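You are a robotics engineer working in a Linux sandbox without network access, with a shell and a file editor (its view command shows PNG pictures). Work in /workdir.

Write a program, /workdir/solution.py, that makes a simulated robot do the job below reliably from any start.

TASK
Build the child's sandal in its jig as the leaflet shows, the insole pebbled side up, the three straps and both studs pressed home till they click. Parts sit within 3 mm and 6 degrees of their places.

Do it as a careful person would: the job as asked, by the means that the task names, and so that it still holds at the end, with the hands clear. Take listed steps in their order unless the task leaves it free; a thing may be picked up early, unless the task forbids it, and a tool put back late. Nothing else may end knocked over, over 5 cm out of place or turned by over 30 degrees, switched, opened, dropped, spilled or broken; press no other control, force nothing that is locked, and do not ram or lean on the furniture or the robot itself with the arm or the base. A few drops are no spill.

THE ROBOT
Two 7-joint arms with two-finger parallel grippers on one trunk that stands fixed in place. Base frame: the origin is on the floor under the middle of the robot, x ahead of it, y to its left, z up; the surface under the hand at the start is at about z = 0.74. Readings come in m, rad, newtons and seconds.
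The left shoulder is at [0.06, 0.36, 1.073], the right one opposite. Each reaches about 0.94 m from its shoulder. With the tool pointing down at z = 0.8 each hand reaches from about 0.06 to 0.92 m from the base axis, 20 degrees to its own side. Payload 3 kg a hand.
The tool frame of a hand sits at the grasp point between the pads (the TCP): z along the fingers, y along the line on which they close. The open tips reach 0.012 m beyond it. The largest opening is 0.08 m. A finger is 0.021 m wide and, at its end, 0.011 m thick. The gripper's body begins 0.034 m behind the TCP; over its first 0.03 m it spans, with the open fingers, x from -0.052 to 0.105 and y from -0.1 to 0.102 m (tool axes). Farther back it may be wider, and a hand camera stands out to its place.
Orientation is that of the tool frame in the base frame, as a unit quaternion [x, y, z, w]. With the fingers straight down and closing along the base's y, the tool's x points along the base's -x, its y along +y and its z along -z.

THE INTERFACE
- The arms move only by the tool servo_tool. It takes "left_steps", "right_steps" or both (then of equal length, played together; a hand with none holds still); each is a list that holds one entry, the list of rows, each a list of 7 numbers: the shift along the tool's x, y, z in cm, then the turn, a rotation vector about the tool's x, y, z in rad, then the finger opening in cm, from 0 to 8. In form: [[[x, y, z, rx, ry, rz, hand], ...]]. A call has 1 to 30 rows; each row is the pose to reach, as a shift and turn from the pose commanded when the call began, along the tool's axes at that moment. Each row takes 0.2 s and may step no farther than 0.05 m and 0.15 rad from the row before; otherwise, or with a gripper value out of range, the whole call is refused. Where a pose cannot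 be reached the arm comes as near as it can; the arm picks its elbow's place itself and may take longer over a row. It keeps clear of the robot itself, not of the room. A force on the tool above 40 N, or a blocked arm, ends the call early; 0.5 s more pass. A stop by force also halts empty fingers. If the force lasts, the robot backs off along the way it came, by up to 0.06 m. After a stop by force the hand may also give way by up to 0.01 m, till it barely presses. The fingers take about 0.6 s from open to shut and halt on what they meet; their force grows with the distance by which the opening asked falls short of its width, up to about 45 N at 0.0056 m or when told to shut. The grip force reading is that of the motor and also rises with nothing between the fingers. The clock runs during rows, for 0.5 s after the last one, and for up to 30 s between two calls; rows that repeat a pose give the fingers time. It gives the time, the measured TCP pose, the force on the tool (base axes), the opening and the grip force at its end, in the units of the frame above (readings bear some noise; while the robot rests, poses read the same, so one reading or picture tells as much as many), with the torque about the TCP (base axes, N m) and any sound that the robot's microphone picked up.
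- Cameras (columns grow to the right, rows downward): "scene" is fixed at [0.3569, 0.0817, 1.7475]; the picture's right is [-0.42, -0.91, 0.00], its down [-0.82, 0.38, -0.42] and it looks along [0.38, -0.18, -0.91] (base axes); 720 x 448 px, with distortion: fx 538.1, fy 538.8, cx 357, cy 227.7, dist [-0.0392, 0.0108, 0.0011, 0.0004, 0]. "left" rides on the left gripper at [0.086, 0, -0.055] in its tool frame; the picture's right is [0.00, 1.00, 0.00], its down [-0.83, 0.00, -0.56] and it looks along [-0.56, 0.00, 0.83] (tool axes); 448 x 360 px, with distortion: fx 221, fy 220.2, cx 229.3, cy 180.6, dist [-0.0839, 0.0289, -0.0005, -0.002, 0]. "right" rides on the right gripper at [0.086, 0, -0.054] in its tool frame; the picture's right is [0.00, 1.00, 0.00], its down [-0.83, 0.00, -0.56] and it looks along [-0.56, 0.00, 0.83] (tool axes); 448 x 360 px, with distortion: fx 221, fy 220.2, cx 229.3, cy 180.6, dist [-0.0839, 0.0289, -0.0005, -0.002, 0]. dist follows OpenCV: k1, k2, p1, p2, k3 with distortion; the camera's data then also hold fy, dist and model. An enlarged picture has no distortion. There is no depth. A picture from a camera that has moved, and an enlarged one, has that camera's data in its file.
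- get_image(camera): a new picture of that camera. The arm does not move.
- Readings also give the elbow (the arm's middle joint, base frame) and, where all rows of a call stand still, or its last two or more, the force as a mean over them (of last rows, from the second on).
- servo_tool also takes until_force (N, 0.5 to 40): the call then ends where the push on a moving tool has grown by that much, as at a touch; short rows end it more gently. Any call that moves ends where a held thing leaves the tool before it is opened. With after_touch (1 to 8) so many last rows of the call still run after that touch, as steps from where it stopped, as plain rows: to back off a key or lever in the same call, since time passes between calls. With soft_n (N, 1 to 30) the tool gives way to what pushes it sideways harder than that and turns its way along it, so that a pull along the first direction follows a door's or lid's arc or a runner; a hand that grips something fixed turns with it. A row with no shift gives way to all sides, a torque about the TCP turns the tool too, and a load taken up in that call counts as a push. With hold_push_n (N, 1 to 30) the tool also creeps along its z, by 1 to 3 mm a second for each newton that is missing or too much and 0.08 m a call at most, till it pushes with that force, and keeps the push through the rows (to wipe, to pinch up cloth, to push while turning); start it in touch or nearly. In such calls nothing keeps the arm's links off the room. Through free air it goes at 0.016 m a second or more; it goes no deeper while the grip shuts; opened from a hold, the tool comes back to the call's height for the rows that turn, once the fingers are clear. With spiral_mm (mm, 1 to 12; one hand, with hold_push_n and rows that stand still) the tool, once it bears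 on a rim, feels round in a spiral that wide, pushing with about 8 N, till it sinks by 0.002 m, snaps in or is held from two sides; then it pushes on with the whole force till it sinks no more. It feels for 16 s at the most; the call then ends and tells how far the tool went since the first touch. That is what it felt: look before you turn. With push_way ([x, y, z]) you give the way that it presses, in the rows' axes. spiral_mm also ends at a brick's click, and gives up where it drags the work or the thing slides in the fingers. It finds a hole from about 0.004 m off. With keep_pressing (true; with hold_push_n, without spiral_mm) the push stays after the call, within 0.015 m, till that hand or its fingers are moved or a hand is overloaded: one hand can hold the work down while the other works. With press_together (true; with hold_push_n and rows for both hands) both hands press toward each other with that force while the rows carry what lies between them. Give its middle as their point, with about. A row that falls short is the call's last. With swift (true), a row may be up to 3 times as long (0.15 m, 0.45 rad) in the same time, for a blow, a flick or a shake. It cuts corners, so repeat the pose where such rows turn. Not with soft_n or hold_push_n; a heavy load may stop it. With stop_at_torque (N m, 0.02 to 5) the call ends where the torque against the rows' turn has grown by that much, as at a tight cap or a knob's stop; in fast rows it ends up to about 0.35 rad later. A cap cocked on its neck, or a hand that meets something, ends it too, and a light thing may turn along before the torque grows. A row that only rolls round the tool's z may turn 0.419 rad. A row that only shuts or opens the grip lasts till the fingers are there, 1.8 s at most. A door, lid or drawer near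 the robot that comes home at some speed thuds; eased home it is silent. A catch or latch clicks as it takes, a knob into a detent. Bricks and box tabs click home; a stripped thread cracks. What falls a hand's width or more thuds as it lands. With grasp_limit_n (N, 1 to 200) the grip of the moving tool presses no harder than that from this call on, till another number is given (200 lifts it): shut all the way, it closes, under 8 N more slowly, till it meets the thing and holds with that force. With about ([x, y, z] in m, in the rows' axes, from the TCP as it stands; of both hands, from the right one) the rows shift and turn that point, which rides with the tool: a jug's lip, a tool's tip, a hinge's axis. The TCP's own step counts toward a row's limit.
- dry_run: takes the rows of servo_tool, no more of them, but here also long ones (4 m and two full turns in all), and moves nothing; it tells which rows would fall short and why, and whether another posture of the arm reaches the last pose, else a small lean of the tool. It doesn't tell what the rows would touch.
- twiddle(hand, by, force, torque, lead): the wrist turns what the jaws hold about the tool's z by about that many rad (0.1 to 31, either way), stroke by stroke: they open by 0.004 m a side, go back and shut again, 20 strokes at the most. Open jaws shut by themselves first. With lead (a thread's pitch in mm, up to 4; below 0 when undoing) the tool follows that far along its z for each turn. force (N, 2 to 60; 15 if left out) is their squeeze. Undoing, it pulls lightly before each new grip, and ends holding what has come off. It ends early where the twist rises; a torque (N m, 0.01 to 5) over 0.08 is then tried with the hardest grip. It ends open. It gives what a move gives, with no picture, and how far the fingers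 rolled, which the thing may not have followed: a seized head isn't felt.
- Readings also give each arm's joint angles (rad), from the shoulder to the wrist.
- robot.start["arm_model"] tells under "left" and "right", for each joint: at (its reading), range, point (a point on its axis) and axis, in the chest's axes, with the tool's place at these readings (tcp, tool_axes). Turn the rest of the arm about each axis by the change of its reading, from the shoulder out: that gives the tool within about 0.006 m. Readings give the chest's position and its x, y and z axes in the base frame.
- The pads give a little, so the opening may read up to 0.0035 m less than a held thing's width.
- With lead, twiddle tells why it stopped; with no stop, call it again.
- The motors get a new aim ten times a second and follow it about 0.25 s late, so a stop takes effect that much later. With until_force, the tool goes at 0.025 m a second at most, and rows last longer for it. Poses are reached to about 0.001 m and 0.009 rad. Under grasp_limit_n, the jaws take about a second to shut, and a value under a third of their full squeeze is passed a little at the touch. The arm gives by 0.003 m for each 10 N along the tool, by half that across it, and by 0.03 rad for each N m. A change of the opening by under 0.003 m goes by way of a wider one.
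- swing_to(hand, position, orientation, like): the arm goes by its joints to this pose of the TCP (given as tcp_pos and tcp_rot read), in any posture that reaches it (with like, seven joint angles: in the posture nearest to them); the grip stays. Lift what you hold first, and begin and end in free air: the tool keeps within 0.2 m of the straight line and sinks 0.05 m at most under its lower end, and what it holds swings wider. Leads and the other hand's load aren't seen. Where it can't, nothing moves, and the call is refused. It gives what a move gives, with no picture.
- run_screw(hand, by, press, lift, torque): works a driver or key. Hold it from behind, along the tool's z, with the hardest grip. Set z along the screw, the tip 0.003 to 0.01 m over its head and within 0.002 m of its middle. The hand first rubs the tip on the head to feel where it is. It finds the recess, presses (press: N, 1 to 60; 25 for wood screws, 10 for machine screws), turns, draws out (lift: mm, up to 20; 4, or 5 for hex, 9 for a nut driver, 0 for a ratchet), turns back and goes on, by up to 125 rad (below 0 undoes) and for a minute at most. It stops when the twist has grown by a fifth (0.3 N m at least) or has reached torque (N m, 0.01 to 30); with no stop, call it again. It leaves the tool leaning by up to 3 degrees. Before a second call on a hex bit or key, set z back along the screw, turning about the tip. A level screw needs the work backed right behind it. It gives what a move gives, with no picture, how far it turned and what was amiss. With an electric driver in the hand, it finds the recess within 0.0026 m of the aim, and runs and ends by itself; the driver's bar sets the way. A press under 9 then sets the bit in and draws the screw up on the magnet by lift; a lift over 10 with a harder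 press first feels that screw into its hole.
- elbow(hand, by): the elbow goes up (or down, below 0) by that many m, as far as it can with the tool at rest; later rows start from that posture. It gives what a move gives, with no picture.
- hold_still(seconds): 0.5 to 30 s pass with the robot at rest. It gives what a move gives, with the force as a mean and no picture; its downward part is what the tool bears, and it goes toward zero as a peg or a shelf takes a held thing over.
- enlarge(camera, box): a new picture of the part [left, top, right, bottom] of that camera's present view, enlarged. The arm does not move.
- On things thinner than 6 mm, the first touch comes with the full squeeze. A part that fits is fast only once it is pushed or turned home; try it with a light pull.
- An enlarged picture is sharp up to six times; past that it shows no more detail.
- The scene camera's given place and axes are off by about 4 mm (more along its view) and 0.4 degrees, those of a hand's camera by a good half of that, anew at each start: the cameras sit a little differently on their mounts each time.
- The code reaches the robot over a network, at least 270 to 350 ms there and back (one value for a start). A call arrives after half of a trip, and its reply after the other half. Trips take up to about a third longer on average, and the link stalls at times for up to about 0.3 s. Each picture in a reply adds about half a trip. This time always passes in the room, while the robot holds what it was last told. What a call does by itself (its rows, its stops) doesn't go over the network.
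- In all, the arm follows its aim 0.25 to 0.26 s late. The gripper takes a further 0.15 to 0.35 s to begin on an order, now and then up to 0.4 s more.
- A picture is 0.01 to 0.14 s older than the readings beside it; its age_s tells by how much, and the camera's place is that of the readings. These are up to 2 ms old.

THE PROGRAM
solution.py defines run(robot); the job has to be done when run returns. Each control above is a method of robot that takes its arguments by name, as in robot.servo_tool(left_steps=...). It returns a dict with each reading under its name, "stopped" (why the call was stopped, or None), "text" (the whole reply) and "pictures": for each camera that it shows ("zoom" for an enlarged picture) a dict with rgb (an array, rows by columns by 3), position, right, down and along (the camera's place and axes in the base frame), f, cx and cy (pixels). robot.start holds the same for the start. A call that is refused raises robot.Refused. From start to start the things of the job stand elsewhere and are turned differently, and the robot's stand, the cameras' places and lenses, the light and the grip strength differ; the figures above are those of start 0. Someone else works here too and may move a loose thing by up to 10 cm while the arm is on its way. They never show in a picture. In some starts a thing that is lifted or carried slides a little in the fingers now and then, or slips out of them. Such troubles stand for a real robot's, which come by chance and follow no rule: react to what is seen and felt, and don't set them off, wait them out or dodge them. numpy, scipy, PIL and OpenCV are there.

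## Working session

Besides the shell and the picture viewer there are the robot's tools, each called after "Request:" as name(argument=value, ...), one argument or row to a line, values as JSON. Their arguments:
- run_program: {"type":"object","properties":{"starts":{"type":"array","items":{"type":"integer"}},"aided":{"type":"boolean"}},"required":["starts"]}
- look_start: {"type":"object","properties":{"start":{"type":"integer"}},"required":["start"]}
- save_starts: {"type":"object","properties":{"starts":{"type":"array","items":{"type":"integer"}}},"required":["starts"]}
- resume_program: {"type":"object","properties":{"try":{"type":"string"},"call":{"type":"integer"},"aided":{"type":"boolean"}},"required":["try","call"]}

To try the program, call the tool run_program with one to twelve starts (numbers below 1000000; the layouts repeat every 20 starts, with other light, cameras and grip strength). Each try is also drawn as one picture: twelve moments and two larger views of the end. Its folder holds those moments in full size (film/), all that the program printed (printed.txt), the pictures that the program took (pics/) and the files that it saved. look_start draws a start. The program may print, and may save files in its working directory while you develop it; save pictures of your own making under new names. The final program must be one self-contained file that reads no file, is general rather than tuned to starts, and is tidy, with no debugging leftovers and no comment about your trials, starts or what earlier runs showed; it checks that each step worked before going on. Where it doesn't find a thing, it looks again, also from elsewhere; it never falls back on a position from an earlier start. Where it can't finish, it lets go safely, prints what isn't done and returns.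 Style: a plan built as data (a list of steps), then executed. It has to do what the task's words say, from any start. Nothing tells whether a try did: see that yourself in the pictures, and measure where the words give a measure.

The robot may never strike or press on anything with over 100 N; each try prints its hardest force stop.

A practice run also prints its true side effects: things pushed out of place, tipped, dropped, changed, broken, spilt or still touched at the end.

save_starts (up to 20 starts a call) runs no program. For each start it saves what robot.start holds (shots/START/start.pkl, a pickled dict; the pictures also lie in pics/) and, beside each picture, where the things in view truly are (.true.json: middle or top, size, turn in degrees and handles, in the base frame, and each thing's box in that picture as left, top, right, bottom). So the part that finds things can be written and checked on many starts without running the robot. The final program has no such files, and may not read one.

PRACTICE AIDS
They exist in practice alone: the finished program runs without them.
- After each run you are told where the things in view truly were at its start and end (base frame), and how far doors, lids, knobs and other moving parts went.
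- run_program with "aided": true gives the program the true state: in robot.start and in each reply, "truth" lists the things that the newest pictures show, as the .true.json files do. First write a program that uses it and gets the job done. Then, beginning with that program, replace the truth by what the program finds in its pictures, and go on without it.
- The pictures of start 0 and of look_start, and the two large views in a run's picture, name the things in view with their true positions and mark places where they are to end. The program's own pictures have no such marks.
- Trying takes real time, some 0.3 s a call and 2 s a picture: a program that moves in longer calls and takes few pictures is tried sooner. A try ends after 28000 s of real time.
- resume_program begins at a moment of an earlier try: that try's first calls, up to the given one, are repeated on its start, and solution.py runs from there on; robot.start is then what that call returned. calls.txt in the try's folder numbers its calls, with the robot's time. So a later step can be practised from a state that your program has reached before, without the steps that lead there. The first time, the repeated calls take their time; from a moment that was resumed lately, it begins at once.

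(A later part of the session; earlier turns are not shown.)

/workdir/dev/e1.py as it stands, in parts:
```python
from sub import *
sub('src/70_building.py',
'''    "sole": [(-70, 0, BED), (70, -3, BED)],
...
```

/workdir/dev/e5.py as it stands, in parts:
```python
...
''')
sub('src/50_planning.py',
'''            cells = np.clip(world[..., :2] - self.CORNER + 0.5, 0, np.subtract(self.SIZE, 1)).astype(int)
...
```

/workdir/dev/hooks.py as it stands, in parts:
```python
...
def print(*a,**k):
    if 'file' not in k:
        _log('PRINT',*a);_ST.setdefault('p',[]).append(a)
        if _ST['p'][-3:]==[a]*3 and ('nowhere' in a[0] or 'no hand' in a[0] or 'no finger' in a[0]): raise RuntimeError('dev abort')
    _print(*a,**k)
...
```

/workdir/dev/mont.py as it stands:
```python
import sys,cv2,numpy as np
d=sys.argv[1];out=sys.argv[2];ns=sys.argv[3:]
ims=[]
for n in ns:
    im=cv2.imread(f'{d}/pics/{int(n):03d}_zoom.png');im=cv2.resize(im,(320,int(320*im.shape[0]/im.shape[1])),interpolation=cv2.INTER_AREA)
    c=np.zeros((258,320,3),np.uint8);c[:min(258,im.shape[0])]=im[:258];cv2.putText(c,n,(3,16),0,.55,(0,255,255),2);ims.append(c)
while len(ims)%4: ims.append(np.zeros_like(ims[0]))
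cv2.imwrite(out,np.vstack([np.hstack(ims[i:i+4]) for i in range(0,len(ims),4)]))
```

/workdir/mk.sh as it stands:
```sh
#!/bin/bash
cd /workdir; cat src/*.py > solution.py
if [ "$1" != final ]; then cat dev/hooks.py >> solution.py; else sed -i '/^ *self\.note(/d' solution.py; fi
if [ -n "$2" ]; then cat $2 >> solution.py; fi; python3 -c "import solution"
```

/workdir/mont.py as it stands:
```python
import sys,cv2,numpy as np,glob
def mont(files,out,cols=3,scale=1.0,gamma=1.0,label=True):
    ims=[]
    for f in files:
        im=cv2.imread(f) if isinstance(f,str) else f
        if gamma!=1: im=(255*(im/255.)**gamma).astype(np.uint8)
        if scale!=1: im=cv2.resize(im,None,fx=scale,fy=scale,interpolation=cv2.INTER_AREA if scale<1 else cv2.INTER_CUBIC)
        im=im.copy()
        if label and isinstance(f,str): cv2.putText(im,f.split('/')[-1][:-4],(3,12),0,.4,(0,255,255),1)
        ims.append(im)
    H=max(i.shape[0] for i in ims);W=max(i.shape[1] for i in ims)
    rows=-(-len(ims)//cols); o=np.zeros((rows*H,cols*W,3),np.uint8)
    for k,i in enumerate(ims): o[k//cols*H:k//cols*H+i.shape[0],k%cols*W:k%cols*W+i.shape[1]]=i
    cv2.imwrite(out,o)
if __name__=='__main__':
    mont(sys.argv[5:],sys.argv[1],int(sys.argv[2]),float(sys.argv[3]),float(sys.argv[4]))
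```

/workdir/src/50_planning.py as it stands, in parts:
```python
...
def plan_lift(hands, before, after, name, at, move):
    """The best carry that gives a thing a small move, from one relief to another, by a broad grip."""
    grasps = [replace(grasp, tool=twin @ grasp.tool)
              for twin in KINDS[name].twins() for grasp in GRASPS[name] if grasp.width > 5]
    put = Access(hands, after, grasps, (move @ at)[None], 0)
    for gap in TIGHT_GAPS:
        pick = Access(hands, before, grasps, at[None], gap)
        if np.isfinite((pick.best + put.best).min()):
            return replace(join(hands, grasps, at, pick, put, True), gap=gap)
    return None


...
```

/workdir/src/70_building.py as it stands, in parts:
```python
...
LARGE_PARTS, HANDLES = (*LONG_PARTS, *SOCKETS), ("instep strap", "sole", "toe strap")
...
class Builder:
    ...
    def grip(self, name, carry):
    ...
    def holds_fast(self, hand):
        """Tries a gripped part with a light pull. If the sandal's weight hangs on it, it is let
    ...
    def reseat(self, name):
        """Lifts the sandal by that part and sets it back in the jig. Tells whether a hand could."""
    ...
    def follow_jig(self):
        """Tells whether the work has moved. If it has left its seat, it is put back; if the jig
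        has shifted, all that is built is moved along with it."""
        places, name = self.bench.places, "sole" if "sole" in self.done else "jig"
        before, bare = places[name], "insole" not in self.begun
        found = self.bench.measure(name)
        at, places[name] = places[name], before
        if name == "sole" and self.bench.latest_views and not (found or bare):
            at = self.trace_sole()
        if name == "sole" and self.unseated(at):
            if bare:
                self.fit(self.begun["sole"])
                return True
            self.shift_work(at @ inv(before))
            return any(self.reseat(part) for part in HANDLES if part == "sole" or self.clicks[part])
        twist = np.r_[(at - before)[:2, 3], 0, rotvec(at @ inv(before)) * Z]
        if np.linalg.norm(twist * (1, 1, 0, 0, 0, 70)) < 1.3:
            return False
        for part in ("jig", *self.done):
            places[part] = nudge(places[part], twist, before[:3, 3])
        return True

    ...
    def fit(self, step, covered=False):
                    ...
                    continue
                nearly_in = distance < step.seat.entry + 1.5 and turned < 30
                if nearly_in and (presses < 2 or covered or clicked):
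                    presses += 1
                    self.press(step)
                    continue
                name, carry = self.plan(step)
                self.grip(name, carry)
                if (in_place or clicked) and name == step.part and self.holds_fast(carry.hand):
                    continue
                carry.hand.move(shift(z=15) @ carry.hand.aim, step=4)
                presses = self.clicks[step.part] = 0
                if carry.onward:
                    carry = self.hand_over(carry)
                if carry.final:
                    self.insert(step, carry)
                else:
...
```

```bash
cd /workdir && python3 - <<'E'
p='src/70_building.py';s=open(p).read()
def rep(a,b):
    global s
    assert s.count(a)==1,a
    s=s.replace(a,b)
rep('''                if (in_place or clicked) and name == step.part and self.holds_fast(carry.hand):''',
'''                may_be_fast = step.seat.clicks and name == step.part and (in_place or clicked)
                if may_be_fast and self.holds_fast(carry.hand):''')
rep('''            return any(self.reseat(part) for part in HANDLES if part == "sole" or self.clicks[part])''',
'''            return any(self.reseat(part) for part in HANDLES
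                       if part in places and (part == "sole" or self.clicks[part]))''')
open(p,'w').write(s)
p='src/50_planning.py';s=open(p).read()
rep('''"""The best carry that gives a thing a small move, from one relief to another, by a broad grip."""''',
    '''"""The best carry, by a broad grip, for a small move of a thing from one relief to another."""''')
open(p,'w').write(s)
E
./mk.sh final && awk 'length>100{print FILENAME": "FNR}' solution.py; python3 -m pyflakes solution.py 2>&1 | head; grep -n -e 'self.note' -e 'open(' solution.py; cp solution.py dev/final_054.py; md5sum solution.py; diff dev/final_049.py solution.py
```

```text
python3.13: No module named pyflakes
2aa8513c421e830bb25e13db6b023a6b  solution.py
704a705,710
> def nearest_twin(kind, at, like):
>     """Of the poses that look the same as the first, the one that is turned most like the second."""
>     twins = at @ kind.twins()
>     return twins[np.linalg.norm(rotvec(like @ inv(twins)), axis=1).argmin()]
> 
> 
1331a1338,1349
> def plan_lift(hands, before, after, name, at, move):
>     """The best carry, by a broad grip, for a small move of a thing from one relief to another."""
>     grasps = [replace(grasp, tool=twin @ grasp.tool)
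>               for twin in KINDS[name].twins() for grasp in GRASPS[name] if grasp.width > 5]
>     put = Access(hands, after, grasps, (move @ at)[None], 0)
>     for gap in TIGHT_GAPS:
>         pick = Access(hands, before, grasps, at[None], gap)
>         if np.isfinite((pick.best + put.best).min()):
>             return replace(join(hands, grasps, at, pick, put, True), gap=gap)
>     return None
> 
> 
1456c1474
<         if hand.asked < 70:
---
>         if hand.asked < 70 and not hand.load:
1679a1698
> LARGE_PARTS, HANDLES = (*LONG_PARTS, *SOCKETS), ("instep strap", "sole", "toe strap")
1706a1726,1727
>         if step.base not in self.bench.places:
>             raise Trouble(f"the {step.base} is lost from sight")
1882a1904,1914
>     def put_back(self, hand, on_the_spot):
>         """Returns the load to where it was taken from, or sets it down straight below."""
>         load = hand.load
>         if on_the_spot:
>             lowest = apply(hand.tool @ load.held, load.kind.mesh.points)[:, 2].min()
>             tool = shift(z=TABLE - lowest) @ hand.aim
>         else:
>             tool = load.source @ load.grasp.tool
>             self.bench.travel(hand, tool)
>         self.set_down(hand, tool)
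> 
1884c1916,1917
<         """Puts back what a hand still holds, or notes where a part was lost."""
---
>         """Puts back what a hand still holds, or notes where a part was lost. A part that has
>         clicked in is not carried off, as the sandal hangs on it."""
1887c1920
<             for _ in range(3):
---
>             for tried in range(3):
1895,1896c1928
<                         bench.travel(hand, load.source @ load.grasp.tool)
<                         self.set_down(hand, load.source @ load.grasp.tool)
---
>                         self.put_back(hand, tried or self.clicked(load.name))
1915a1948,2015
>     # ------------------------------------------------------------ keeping the work in its jig
> 
>     def shift_work(self, move):
>         for part in self.done:
>             self.bench.places[part] = move @ self.bench.places[part]
> 
>     def unseated(self, sole):
>         return np.abs(apply(sole - self.bench.places["jig"], JIG_ENDS)[:, 2]).max() > 4
> 
>     def work_grade(self, views, move=np.eye(4)):
>         """How well the views bear out the large parts of the work, after that move."""
>         bench, grades = self.bench, []
>         self.shift_work(move)
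>         for name in self.done.intersection(LARGE_PARTS):
>             at, others = bench.places[name], bench.shapes(name)
>             grades.append(Fit(at, [agreement(v, KINDS[name], at, others) for v in views]).grade)
>         self.shift_work(inv(move))
>         return np.mean(grades)
> 
>     def likeliest_move(self, views):
>         """The move of the work that best fits the views, of those that its large parts suggest."""
>         bench, moves = self.bench, [np.eye(4)]
>         for name in filter(self.begun.get, LARGE_PARTS):
>             kind, others = KINDS[name], bench.shapes(name)
>             at = bench.places["sole"] @ self.begun[name].place
>             fits = [recognise(kind, views, apply(at, kind.mesh.centre), others, tumbled)
>                     for tumbled in (False, True)] + [refine(kind, at, views, others)]
>             moves += [nearest_twin(kind, fit.pose, at) @ inv(at) for fit in fits]
>         return max((move for move in moves if move[2, 2] > 0.9),
>                    key=lambda move: self.work_grade(views, move))
> 
>     def trace_sole(self):
>         """A sole that has left its seat is hard to find under the other parts, so this goes by
>         those as well. Gives its pose: the known one, unless the pictures show it unseated."""
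>         bench, known, views = self.bench, dict(self.bench.places), self.bench.latest_views
>         for _ in range(ROUNDS):
>             if self.work_grade(views) < SURE:
>                 self.shift_work(self.likeliest_move(views))
>                 views = bench.look_twice(bench.centre("sole"), 120, name="sole") or views
>         at, sure = bench.places["sole"], self.work_grade(views) >= SURE
>         bench.places.update(known)
>         return at if sure and self.unseated(at) else known["sole"]
> 
>     def reseat(self, name):
>         """Lifts the sandal by that part and sets it back in the jig. Tells whether a hand could."""
>         bench, step, known = self.bench, self.begun["sole"], self.bench.places[name]
>         back = self.goal(step) @ inv(bench.places["sole"])
>         try:
>             if name != "sole":
>                 bench.measure(name)
>             carry = plan_lift(bench.hands, bench.relief(name), bench.relief(name, *self.done),
>                               name, bench.places[name], back)
>             if not carry:
>                 return False
>             print(f"The sandal has left its seat; setting it back by the {name}.")
>             self.grip(name, carry)
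>             hand, tool = carry.hand, back @ carry.hand.aim
>             high = max(hand.aim[2, 3], tool[2, 3]) + 25
>             hand.move(*(shift(z=high - end[2, 3]) @ end for end in (hand.aim, tool)), step=4)
>             if self.find_mouth(hand, tool, step.seat, 0):
>                 self.push(hand, name, step.seat, (hand.tool - tool)[2, 3])
>             self.release(hand, known)
>         finally:
>             self.make_safe()
>             bench.places[name] = known
>         self.shift_work(back)
>         return True
> 
1917c2017
<         """Tells whether the work has moved. A bare sole that has ridden up is put back; if the jig
---
>         """Tells whether the work has moved. If it has left its seat, it is put back; if the jig
1920,1921c2020,2021
<         before = places[name]
<         self.bench.measure(name)
---
>         before, bare = places[name], "insole" not in self.begun
>         found = self.bench.measure(name)
1923,1924c2023,2025
<         if apply(at - before, JIG_ENDS)[:, 2].max() > 4:
<             bare = "insole" not in self.begun
---
>         if name == "sole" and self.bench.latest_views and not (found or bare):
>             at = self.trace_sole()
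>         if name == "sole" and self.unseated(at):
1927c2028,2031
<             return bare
---
>                 return True
>             self.shift_work(at @ inv(before))
>             return any(self.reseat(part) for part in HANDLES
>                        if part in places and (part == "sole" or self.clicks[part]))
1950c2054,2055
<         """Feels for the way in, till the part is past the lead-in. Tells whether it got there."""
---
>         """Feels for the way in, till the part clicks or is past the lead-in. Tells whether it got
>         there."""
1956c2061
<             if reached < inside:
---
>             if reached < inside or seat.clicks and self.clicked(hand.load.name):
2093,2094d2197
<         twins = goal @ kind.twins()
<         twin = twins[np.linalg.norm(rotvec(at @ inv(twins)), axis=1).argmin()]
2097c2200
<         spin = rotvec(at @ inv(twin)) * Z * bool(kind.turns)
---
>         spin = rotvec(at @ inv(nearest_twin(kind, goal, at))) * Z * bool(kind.turns)
2124c2227,2228
<                 if in_place and name == step.part and self.holds_fast(carry.hand):
---
>                 may_be_fast = step.seat.clicks and name == step.part and (in_place or clicked)
>                 if may_be_fast and self.holds_fast(carry.hand):
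2146,2147c2250,2253
<         self.follow_jig()
<         views = bench.look_twice(bench.centre("sole") + 10 * Z, 115, distance=230)
---
>         for _ in range(ROUNDS):
>             if not self.follow_jig():
>                 break
>         views = bench.look_twice(bench.centre("jig") + 21 * Z, 115, distance=230)
```

```bash
cd /workdir && md5sum solution.py dev/final_054.py dev/final_049.py
```

```text
2aa8513c421e830bb25e13db6b023a6b  solution.py
2aa8513c421e830bb25e13db6b023a6b  dev/final_054.py
bdaee8705f192ff09465181b9c480ae3  dev/final_049.py
```

Request:
run_program(
  starts=[146,132,133,134,135,136,137,138,139,140],
)

```text
start 146: the program ran to its end; ended at 777 s after 436 calls; force stops 0; side effects: none; picture: runs/054_start146/film.png
truly, at the start (base frame, m): sandal jig middle [0.615, 0.015, 0.751], turned -90.0 degrees; sandal sole middle [0.599, 0.177, 0.769], turned -87.0 degrees; heel ring middle [0.505, -0.305, 0.76], turned -88.0 degrees; heel core middle [0.493, -0.246, 0.76], turned -88.0 degrees; shank middle [0.585, -0.302, 0.76], turned -88.0 degrees; ball cushion middle [0.662, -0.294, 0.76], turned -88.0 degrees; sandal insole middle [0.594, 0.302, 0.762], turned -87.0 degrees; toe strap middle [0.708, -0.125, 0.774], turned 16.0 degrees; instep strap middle [0.647, -0.217, 0.782], turned 173.0 degrees; heel strap middle [0.678, -0.411, 0.752], turned 3.0 degrees; pink stud middle [0.804, -0.313, 0.746], turned -16.0 degrees; yellow stud middle [0.569, -0.166, 0.754], turned -121.0 degrees; sole board middle [0.597, 0.238, 0.749], turned -87.0 degrees; strap board middle [0.607, -0.211, 0.766], turned -88.0 degrees; yellow duster middle [0.601, -0.574, 0.754]; sandal leaflet middle [0.92, -0.011, 0.873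], turned -88.0 degrees
truly, at the end (base frame, m): sandal jig middle [0.615, 0.015, 0.751], turned -90.0 degrees; sandal sole middle [0.615, 0.015, 0.763], turned -90.0 degrees; sandal insole middle [0.615, 0.016, 0.772], turned -90.0 degrees; toe strap middle [0.669, 0.015, 0.788], turned 90.0 degrees; instep strap middle [0.629, 0.018, 0.796], turned 90.0 degrees; heel strap middle [0.536, 0.016, 0.791], turned -90.0 degrees; pink stud middle [0.669, 0.015, 0.814], turned 169.0 degrees; yellow stud middle [0.629, 0.018, 0.83], turned -28.0 degrees; yellow-banded insole pair middle [0.494, 0.62, 0.749], turned -177.0 degrees; yellow duster middle [0.601, -0.574, 0.754]; green-banded insole pair middle [0.588, 0.62, 0.749], turned 178.0 degrees; orange-banded insole pair middle [0.682, 0.62, 0.749], turned -178.0 degrees; sample box right inner wall middle [0.589, 0.803, 0.741], turned to 0.0 degrees (shut 90.0, open 0.0); sample label middle [0.783, 0.605, 0.815], turned -90.0 degrees; sample box right front ear middle [0.498, 0.897, 0.741], turned to -0.0 degrees (shut 90.0, open 0.0)
truly, parts that move: sample box right inner wall turns from 90 (shut) to 0 (open) degrees: 0 at the start, 0 to 0 on the way, 0 at the end; sample box right front ear turns from 90 (shut) to 0 (open) degrees: -0 at the start, -0 to -0 on the way, -0 at the end
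The sandal is built.

start 132: the program ran to its end; ended at 748 s after 440 calls; force stops 0; side effects: none; picture: runs/054_start132/film.png
truly, at the start (base frame, m): sandal jig middle [0.615, -0.035, 0.751], turned -90.0 degrees; sandal sole middle [0.654, 0.123, 0.769], turned -92.0 degrees; heel ring middle [0.506, -0.342, 0.76], turned -90.0 degrees; heel core middle [0.496, -0.282, 0.76], turned -90.0 degrees; shank middle [0.586, -0.342, 0.76], turned -90.0 degrees; ball cushion middle [0.663, -0.338, 0.76], turned -90.0 degrees; sandal insole middle [0.657, 0.248, 0.762], turned -92.0 degrees; toe strap middle [0.651, -0.225, 0.774], turned -66.0 degrees; instep strap middle [0.733, -0.419, 0.774], turned -176.0 degrees; heel strap middle [0.502, -0.426, 0.752], turned 112.0 degrees; pink stud middle [0.58, -0.216, 0.754], turned 101.0 degrees; yellow stud middle [0.767, -0.323, 0.752], turned -175.0 degrees; sole board middle [0.655, 0.184, 0.749], turned -92.0 degrees; strap board middle [0.611, -0.252, 0.766], turned -90.0 degrees
truly, at the end (base frame, m): sandal jig middle [0.615, -0.035, 0.751], turned -90.0 degrees; sandal sole middle [0.614, -0.035, 0.763], turned -90.0 degrees; sandal insole middle [0.614, -0.034, 0.772], turned -90.0 degrees; toe strap middle [0.668, -0.035, 0.788], turned -90.0 degrees; instep strap middle [0.628, -0.032, 0.796], turned -90.0 degrees; heel strap middle [0.535, -0.034, 0.791], turned -90.0 degrees; pink stud middle [0.668, -0.035, 0.814], turned -91.0 degrees; yellow stud middle [0.628, -0.032, 0.83], turned 170.0 degrees; yellow-banded insole pair middle [0.494, 0.57, 0.749], turned -177.0 degrees; green-banded insole pair middle [0.588, 0.57, 0.749], turned 178.0 degrees; yellow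 duster middle [0.601, -0.624, 0.754]; orange-banded insole pair middle [0.682, 0.57, 0.749], turned -178.0 degrees; sample label middle [0.783, 0.555, 0.815], turned -90.0 degrees
truly, parts that move: sample box right inner wall turns from 90 (shut) to 0 (open) degrees: 0 at the start, 0 to 0 on the way, 0 at the end
The sandal is built.

start 133: the program ran to its end; ended at 900 s after 499 calls; force stops 0; side effects: none; picture: runs/054_start133/film.png
truly, at the start (base frame, m): sandal jig middle [0.615, 0.065, 0.751], turned -90.0 degrees; sandal sole middle [0.682, 0.236, 0.77], turned -87.0 degrees; heel ring middle [0.51, -0.245, 0.76], turned -90.0 degrees; heel core middle [0.5, -0.185, 0.76], turned -90.0 degrees; shank middle [0.59, -0.245, 0.76], turned -90.0 degrees; ball cushion middle [0.667, -0.24, 0.76], turned -90.0 degrees; sandal insole middle [0.628, 0.349, 0.762], turned -92.0 degrees; toe strap middle [0.879, -0.256, 0.766], turned 4.0 degrees; instep strap middle [0.74, -0.185, 0.779], turned 148.0 degrees; heel strap middle [0.657, -0.336, 0.752], turned 83.0 degrees; pink stud middle [0.598, -0.186, 0.754], turned -130.0 degrees; yellow stud middle [0.656, -0.174, 0.754], turned -21.0 degrees; sole board middle [0.626, 0.285, 0.749], turned -92.0 degrees; strap board middle [0.615, -0.155, 0.766], turned -90.0 degrees
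truly, at the end (base frame, m): sandal jig middle [0.615, 0.065, 0.751], turned -90.0 degrees; sandal sole middle [0.614, 0.065, 0.763], turned -90.0 degrees; shank middle [0.598, 0.071, 0.764], turned -90.0 degrees; ball cushion middle [0.66, 0.066, 0.764], turned -90.0 degrees; sandal insole middle [0.615, 0.065, 0.772], turned -90.0 degrees; toe strap middle [0.668, 0.066, 0.788], turned 91.0 degrees; instep strap middle [0.628, 0.068, 0.796], turned -90.0 degrees; heel strap middle [0.535, 0.066, 0.791], turned -89.0 degrees; pink stud middle [0.668, 0.066, 0.814], turned -141.0 degrees; yellow stud middle [0.628, 0.068, 0.83], turned 34.0 degrees; yellow-banded insole pair middle [0.494, 0.669, 0.749], turned -177.0 degrees; yellow duster middle [0.6, -0.524, 0.754]; green-banded insole pair middle [0.588, 0.67, 0.749], turned 178.0 degrees; orange-banded insole pair middle [0.682, 0.669, 0.749], turned -178.0 degrees; sole board middle [0.626, 0.285, 0.749], turned -92.0 degrees; sample box right inner wall middle [0.59, 0.853, 0.741], turned to 0.0 degrees (shut 90.0, open 0.0)
truly, parts that move: sample box right inner wall turns from 90 (shut) to 0 (open) degrees: 0 at the start, 0 to 0 on the way, 0 at the end
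instep strap: the right hand was stopped (stopped (right hand): the held thing left the tool; the commanded pose is now the measured one); looking again.
The sandal is built.

start 134: the program ran to its end; ended at 892 s after 469 calls; force stops 0; side effects: none; picture: runs/054_start134/film.png
truly, at the start (base frame, m): sandal jig middle [0.615, 0.015, 0.751], turned -90.0 degrees; sandal sole middle [0.552, 0.171, 0.766], turned 103.0 degrees; heel ring middle [0.51, -0.295, 0.76], turned -90.0 degrees; heel core middle [0.5, -0.235, 0.76], turned -90.0 degrees; shank middle [0.59, -0.295, 0.76], turned -90.0 degrees; ball cushion middle [0.667, -0.29, 0.76], turned -90.0 degrees; sandal insole middle [0.629, 0.3, 0.762], turned -86.0 degrees; toe strap middle [0.591, -0.087, 0.774], turned 9.0 degrees; instep strap middle [0.793, -0.36, 0.774], turned 154.0 degrees; heel strap middle [0.489, -0.103, 0.757], turned 148.0 degrees; pink stud middle [0.613, -0.21, 0.754], turned 157.0 degrees; yellow stud middle [0.552, -0.355, 0.746], turned -69.0 degrees; sole board middle [0.634, 0.236, 0.749], turned -86.0 degrees; strap board middle [0.615, -0.205, 0.766], turned -90.0 degrees
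truly, at the end (base frame, m): sandal jig middle [0.615, 0.015, 0.751], turned -90.0 degrees; sandal sole middle [0.614, 0.015, 0.763], turned -90.0 degrees; sandal insole middle [0.614, 0.015, 0.772], turned -90.0 degrees; toe strap middle [0.668, 0.015, 0.788], turned -90.0 degrees; instep strap middle [0.628, 0.017, 0.796], turned 90.0 degrees; heel strap middle [0.535, 0.016, 0.791], turned -90.0 degrees; pink stud middle [0.668, 0.015, 0.814], turned 163.0 degrees; yellow stud middle [0.628, 0.017, 0.83], turned 6.0 degrees; yellow duster middle [0.6, -0.574, 0.754]; green-banded insole pair middle [0.588, 0.62, 0.749], turned 178.0 degrees; orange-banded insole pair middle [0.682, 0.619, 0.749], turned -178.0 degrees; sample label middle [0.783, 0.604, 0.815], turned -90.0 degrees
The sandal is built.

start 135: the program ran to its end; ended at 776 s after 446 calls; force stops 0; side effects: none; picture: runs/054_start135/film.png
truly, at the start (base frame, m): sandal jig middle [0.665, 0.015, 0.751], turned -90.0 degrees; sandal sole middle [0.645, 0.182, 0.769], turned -86.0 degrees; heel ring middle [0.574, -0.287, 0.76], turned -91.0 degrees; heel core middle [0.565, -0.227, 0.76], turned -91.0 degrees; shank middle [0.654, -0.288, 0.76], turned -91.0 degrees; ball cushion middle [0.731, -0.284, 0.76], turned -91.0 degrees; sandal insole middle [0.635, 0.307, 0.762], turned -86.0 degrees; toe strap middle [0.852, -0.223, 0.77], turned -177.0 degrees; instep strap middle [0.596, -0.378, 0.774], turned 140.0 degrees; heel strap middle [0.874, -0.293, 0.752], turned -119.0 degrees; pink stud middle [0.714, -0.223, 0.754], turned 35.0 degrees; yellow stud middle [0.641, -0.138, 0.754], turned 84.0 degrees; sole board middle [0.64, 0.243, 0.749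], turned -86.0 degrees; strap board middle [0.68, -0.198, 0.766], turned -91.0 degrees; sandal leaflet middle [0.954, 0.039, 0.873], turned -90.0 degrees
truly, at the end (base frame, m): sandal jig middle [0.665, 0.015, 0.751], turned -90.0 degrees; sandal sole middle [0.664, 0.014, 0.763], turned -90.0 degrees; sandal insole middle [0.664, 0.015, 0.772], turned -90.0 degrees; toe strap middle [0.718, 0.014, 0.788], turned -91.0 degrees; instep strap middle [0.678, 0.017, 0.796], turned 90.0 degrees; heel strap middle [0.585, 0.016, 0.791], turned -90.0 degrees; pink stud middle [0.718, 0.014, 0.814], turned 101.0 degrees; yellow stud middle [0.678, 0.017, 0.83], turned -46.0 degrees; yellow-banded insole pair middle [0.544, 0.62, 0.749], turned -177.0 degrees; green-banded insole pair middle [0.638, 0.62, 0.749], turned 178.0 degrees; yellow duster middle [0.651, -0.574, 0.754]; orange-banded insole pair middle [0.732, 0.62, 0.749], turned -178.0 degrees; sample box right inner wall middle [0.639, 0.803, 0.741], turned to 0.0 degrees (shut 90.0, open 0.0)
truly, parts that move: sample box right inner wall turns from 90 (shut) to 0 (open) degrees: 0 at the start, 0 to 0 on the way, 0 at the end
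The sandal is built.

start 136: the program ran to its end; ended at 1146 s after 619 calls; force stops 0; side effects: none; picture: runs/054_start136/film.png
truly, at the start (base frame, m): sandal jig middle [0.715, 0.065, 0.751], turned -90.0 degrees; sandal sole middle [0.721, 0.234, 0.769], turned -88.0 degrees; heel ring middle [0.61, -0.245, 0.76], turned -90.0 degrees; heel core middle [0.6, -0.185, 0.76], turned -90.0 degrees; shank middle [0.69, -0.245, 0.76], turned -90.0 degrees; ball cushion middle [0.767, -0.24, 0.76], turned -90.0 degrees; sandal insole middle [0.716, 0.359, 0.762], turned -88.0 degrees; toe strap middle [0.587, -0.101, 0.774], turned 119.0 degrees; instep strap middle [0.742, -0.054, 0.782], turned -150.0 degrees; heel strap middle [0.67, -0.187, 0.76], turned -72.0 degrees; pink stud middle [0.9, -0.226, 0.746], turned 134.0 degrees; yellow stud middle [0.86, -0.302, 0.746], turned -137.0 degrees; strap board middle [0.715, -0.155, 0.766], turned -90.0 degrees; sole board middle [0.718, 0.294, 0.749], turned -88.0 degrees; yellow duster middle [0.7, -0.524, 0.754]
truly, at the end (base frame, m): sandal jig middle [0.715, 0.065, 0.751], turned -90.0 degrees; sandal sole middle [0.714, 0.065, 0.763], turned -90.0 degrees; heel ring middle [0.646, 0.065, 0.764], turned -2.0 degrees; heel core middle [0.646, 0.065, 0.764], turned 166.0 degrees; shank middle [0.699, 0.069, 0.764], turned -90.0 degrees; ball cushion middle [0.76, 0.064, 0.764], turned -90.0 degrees; sandal insole middle [0.714, 0.064, 0.772], turned -90.0 degrees; toe strap middle [0.768, 0.065, 0.788], turned 90.0 degrees; instep strap middle [0.728, 0.067, 0.796], turned -90.0 degrees; heel strap middle [0.635, 0.066, 0.791], turned -90.0 degrees; pink stud middle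 [0.768, 0.065, 0.814], turned 143.0 degrees; yellow stud middle [0.728, 0.067, 0.83], turned -173.0 degrees; yellow-banded insole pair middle [0.594, 0.669, 0.749], turned -177.0 degrees; yellow duster middle [0.7, -0.524, 0.754]; green-banded insole pair middle [0.688, 0.67, 0.749], turned 178.0 degrees
core: the left hand was stopped (stopped (left hand): the held thing left the tool; the commanded pose is now the measured one); looking again.
instep strap: the right hand was stopped (stopped (right hand): the held thing left the tool; the commanded pose is now the measured one); looking again.
yellow stud: the right hand was stopped (stopped (right hand): the held thing left the tool; the commanded pose is now the measured one); looking again.
yellow stud: the right hand was stopped (stopped (right hand): the held thing left the tool; the commanded pose is now the measured one); looking again.
The sandal is built.

start 137: the program ran to its end; ended at 766 s after 435 calls; force stops 0; side effects: none; picture: runs/054_start137/film.png
truly, at the start (base frame, m): sandal jig middle [0.715, 0.015, 0.751], turned -90.0 degrees; sandal sole middle [0.739, 0.177, 0.769], turned -86.0 degrees; heel ring middle [0.604, -0.295, 0.76], turned -89.0 degrees; heel core middle [0.593, -0.235, 0.76], turned -89.0 degrees; shank middle [0.684, -0.293, 0.76], turned -89.0 degrees; ball cushion middle [0.761, -0.286, 0.76], turned -89.0 degrees; sandal insole middle [0.73, 0.302, 0.762], turned -86.0 degrees; toe strap middle [0.93, -0.244, 0.766], turned 29.0 degrees; instep strap middle [0.73, -0.093, 0.782], turned 11.0 degrees; heel strap middle [0.627, -0.154, 0.779], turned -89.0 degrees; pink stud middle [0.778, -0.137, 0.754], turned -77.0 degrees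; yellow stud middle [0.88, -0.339, 0.746], turned 2.0 degrees; strap board middle [0.707, -0.203, 0.766], turned -89.0 degrees; sole board middle [0.735, 0.238, 0.749], turned -86.0 degrees; yellow duster middle [0.701, -0.574, 0.754]; green buffing cloth middle [0.865, -0.582, 0.762]
truly, at the end (base frame, m): sandal jig middle [0.715, 0.015, 0.751], turned -90.0 degrees; sandal sole middle [0.714, 0.014, 0.763], turned -90.0 degrees; sandal insole middle [0.714, 0.014, 0.772], turned -90.0 degrees; toe strap middle [0.768, 0.013, 0.788], turned 90.0 degrees; instep strap middle [0.728, 0.016, 0.796], turned 90.0 degrees; heel strap middle [0.635, 0.015, 0.791], turned -90.0 degrees; pink stud middle [0.768, 0.013, 0.814], turned -25.0 degrees; yellow stud middle [0.728, 0.016, 0.83], turned 114.0 degrees; yellow-banded insole pair middle [0.594, 0.62, 0.749], turned -177.0 degrees; green-banded insole pair middle [0.688, 0.62, 0.749], turned 178.0 degrees; yellow duster middle [0.701, -0.574, 0.754]
The sandal is built.

start 138: the program ran to its end; ended at 897 s after 495 calls; force stops 0; side effects: none; picture: runs/054_start138/film.png
truly, at the start (base frame, m): sandal jig middle [0.765, -0.035, 0.751], turned -90.0 degrees; sandal sole middle [0.75, 0.117, 0.769], turned -90.0 degrees; heel ring middle [0.658, -0.34, 0.76], turned -93.0 degrees; heel core middle [0.651, -0.279, 0.76], turned -93.0 degrees; shank middle [0.738, -0.343, 0.76], turned -93.0 degrees; ball cushion middle [0.815, -0.342, 0.76], turned -93.0 degrees; sandal insole middle [0.751, 0.243, 0.762], turned -90.0 degrees; toe strap middle [0.865, -0.193, 0.774], turned -98.0 degrees; instep strap middle [0.78, -0.241, 0.782], turned 161.0 degrees; heel strap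 middle [0.768, -0.153, 0.763], turned 92.0 degrees; pink stud middle [0.85, -0.42, 0.746], turned -114.0 degrees; yellow stud middle [0.748, -0.391, 0.746], turned 143.0 degrees; sole board middle [0.75, 0.178, 0.749], turned -90.0 degrees; strap board middle [0.767, -0.255, 0.766], turned -93.0 degrees
truly, at the end (base frame, m): sandal jig middle [0.765, -0.035, 0.751], turned -90.0 degrees; sandal sole middle [0.765, -0.035, 0.763], turned -90.0 degrees; heel core middle [0.695, -0.036, 0.764], turned -22.0 degrees; shank middle [0.749, -0.03, 0.764], turned -89.0 degrees; ball cushion middle [0.81, -0.035, 0.764], turned -90.0 degrees; sandal insole middle [0.765, -0.035, 0.772], turned -90.0 degrees; toe strap middle [0.819, -0.035, 0.788], turned -90.0 degrees; instep strap middle [0.779, -0.033, 0.796], turned 90.0 degrees; heel strap middle [0.686, -0.035, 0.791], turned -90.0 degrees; pink stud middle [0.819, -0.035, 0.814], turned -87.0 degrees; yellow stud middle [0.779, -0.033, 0.83], turned -107.0 degrees; yellow-banded insole pair middle [0.644, 0.57, 0.749], turned -177.0 degrees; green-banded insole pair middle [0.738, 0.57, 0.749], turned 178.0 degrees
The sandal is built.

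start 139: the program ran to its end; ended at 995 s after 558 calls; force stops 0; side effects: none; picture: runs/054_start139/film.png
truly, at the start (base frame, m): sandal jig middle [0.665, 0.015, 0.751], turned -90.0 degrees; sandal sole middle [0.657, 0.171, 0.769], turned 106.0 degrees; heel ring middle [0.56, -0.295, 0.76], turned -90.0 degrees; heel core middle [0.55, -0.235, 0.76], turned -90.0 degrees; shank middle [0.64, -0.295, 0.76], turned -90.0 degrees; ball cushion middle [0.717, -0.29, 0.76], turned -90.0 degrees; sandal insole middle [0.688, 0.301, 0.762], turned -90.0 degrees; toe strap middle [0.781, -0.186, 0.774], turned 56.0 degrees; instep strap middle [0.672, -0.371, 0.774], turned -100.0 degrees; heel strap middle [0.54, -0.12, 0.771], turned 41.0 degrees; pink stud middle [0.508, -0.206, 0.751], turned 90.0 degrees; yellow stud middle [0.759, -0.067, 0.751], turned -20.0 degrees; sole board middle [0.688, 0.236, 0.749], turned -90.0 degrees; strap board middle [0.665, -0.205, 0.766], turned -90.0 degrees
truly, at the end (base frame, m): sandal jig middle [0.665, 0.015, 0.751], turned -90.0 degrees; sandal sole middle [0.665, 0.013, 0.763], turned -90.0 degrees; sandal insole middle [0.664, 0.014, 0.772], turned -90.0 degrees; toe strap middle [0.719, 0.013, 0.788], turned 90.0 degrees; instep strap middle [0.679, 0.016, 0.796], turned -90.0 degrees; heel strap middle [0.586, 0.015, 0.791], turned -90.0 degrees; pink stud middle [0.719, 0.013, 0.814], turned -44.0 degrees; yellow stud middle [0.679, 0.016, 0.83], turned -105.0 degrees; yellow-banded insole pair middle [0.544, 0.619, 0.749], turned -177.0 degrees; yellow duster middle [0.65, -0.574, 0.754]; green-banded insole pair middle [0.638, 0.62, 0.749], turned 178.0 degrees;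 orange-banded insole pair middle [0.732, 0.619, 0.749], turned -178.0 degrees
sole: the left hand was stopped (stopped (left hand): the held thing left the tool; the commanded pose is now the measured one); looking again.
The sandal is built.

start 140: the program ran to its end; ended at 1211 s after 661 calls; force stops 0; side effects: none; picture: runs/054_start140/film.png
truly, at the start (base frame, m): sandal jig middle [0.765, 0.015, 0.751], turned -90.0 degrees; sandal sole middle [0.703, 0.195, 0.769], turned -76.0 degrees; heel ring middle [0.66, -0.295, 0.76], turned -90.0 degrees; heel core middle [0.65, -0.235, 0.76], turned -90.0 degrees; shank middle [0.74, -0.295, 0.76], turned -90.0 degrees; ball cushion middle [0.817, -0.29, 0.76], turned -90.0 degrees; sandal insole middle [0.761, 0.314, 0.762], turned -85.0 degrees; toe strap middle [0.692, -0.181, 0.774], turned -99.0 degrees; instep strap middle [0.883, -0.276, 0.782], turned 115.0 degrees; heel strap middle [0.637, -0.368, 0.752], turned -105.0 degrees; pink stud middle [0.937, -0.291, 0.746], turned -13.0 degrees; yellow stud middle [0.74, -0.135, 0.754], turned 86.0 degrees; sole board middle [0.766, 0.25, 0.749], turned -85.0 degrees; strap board middle [0.765, -0.205, 0.766], turned -90.0 degrees
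truly, at the end (base frame, m): sandal jig middle [0.765, 0.015, 0.751], turned -90.0 degrees; sandal sole middle [0.765, 0.013, 0.763], turned -90.0 degrees; sandal insole middle [0.765, 0.014, 0.772], turned -90.0 degrees; toe strap middle [0.819, 0.013, 0.788], turned -90.0 degrees; instep strap middle [0.779, 0.016, 0.796], turned 90.0 degrees; heel strap middle [0.686, 0.015, 0.791], turned -90.0 degrees; pink stud middle [0.819, 0.013, 0.814], turned -9.0 degrees; yellow stud middle [0.779, 0.016, 0.83], turned -33.0 degrees; yellow-banded insole pair middle [0.644, 0.62, 0.749], turned -177.0 degrees; green-banded insole pair middle [0.738, 0.62, 0.749], turned 178.0 degrees; yellow duster middle [0.751, -0.574, 0.754]
heel strap: the heel strap found no way in; looking again.
heel strap: the right hand was stopped (stopped (right hand): the held thing left the tool; the commanded pose is now the measured one); looking again.
heel strap: the heel strap found no way in; looking again.
The sandal is built.
```

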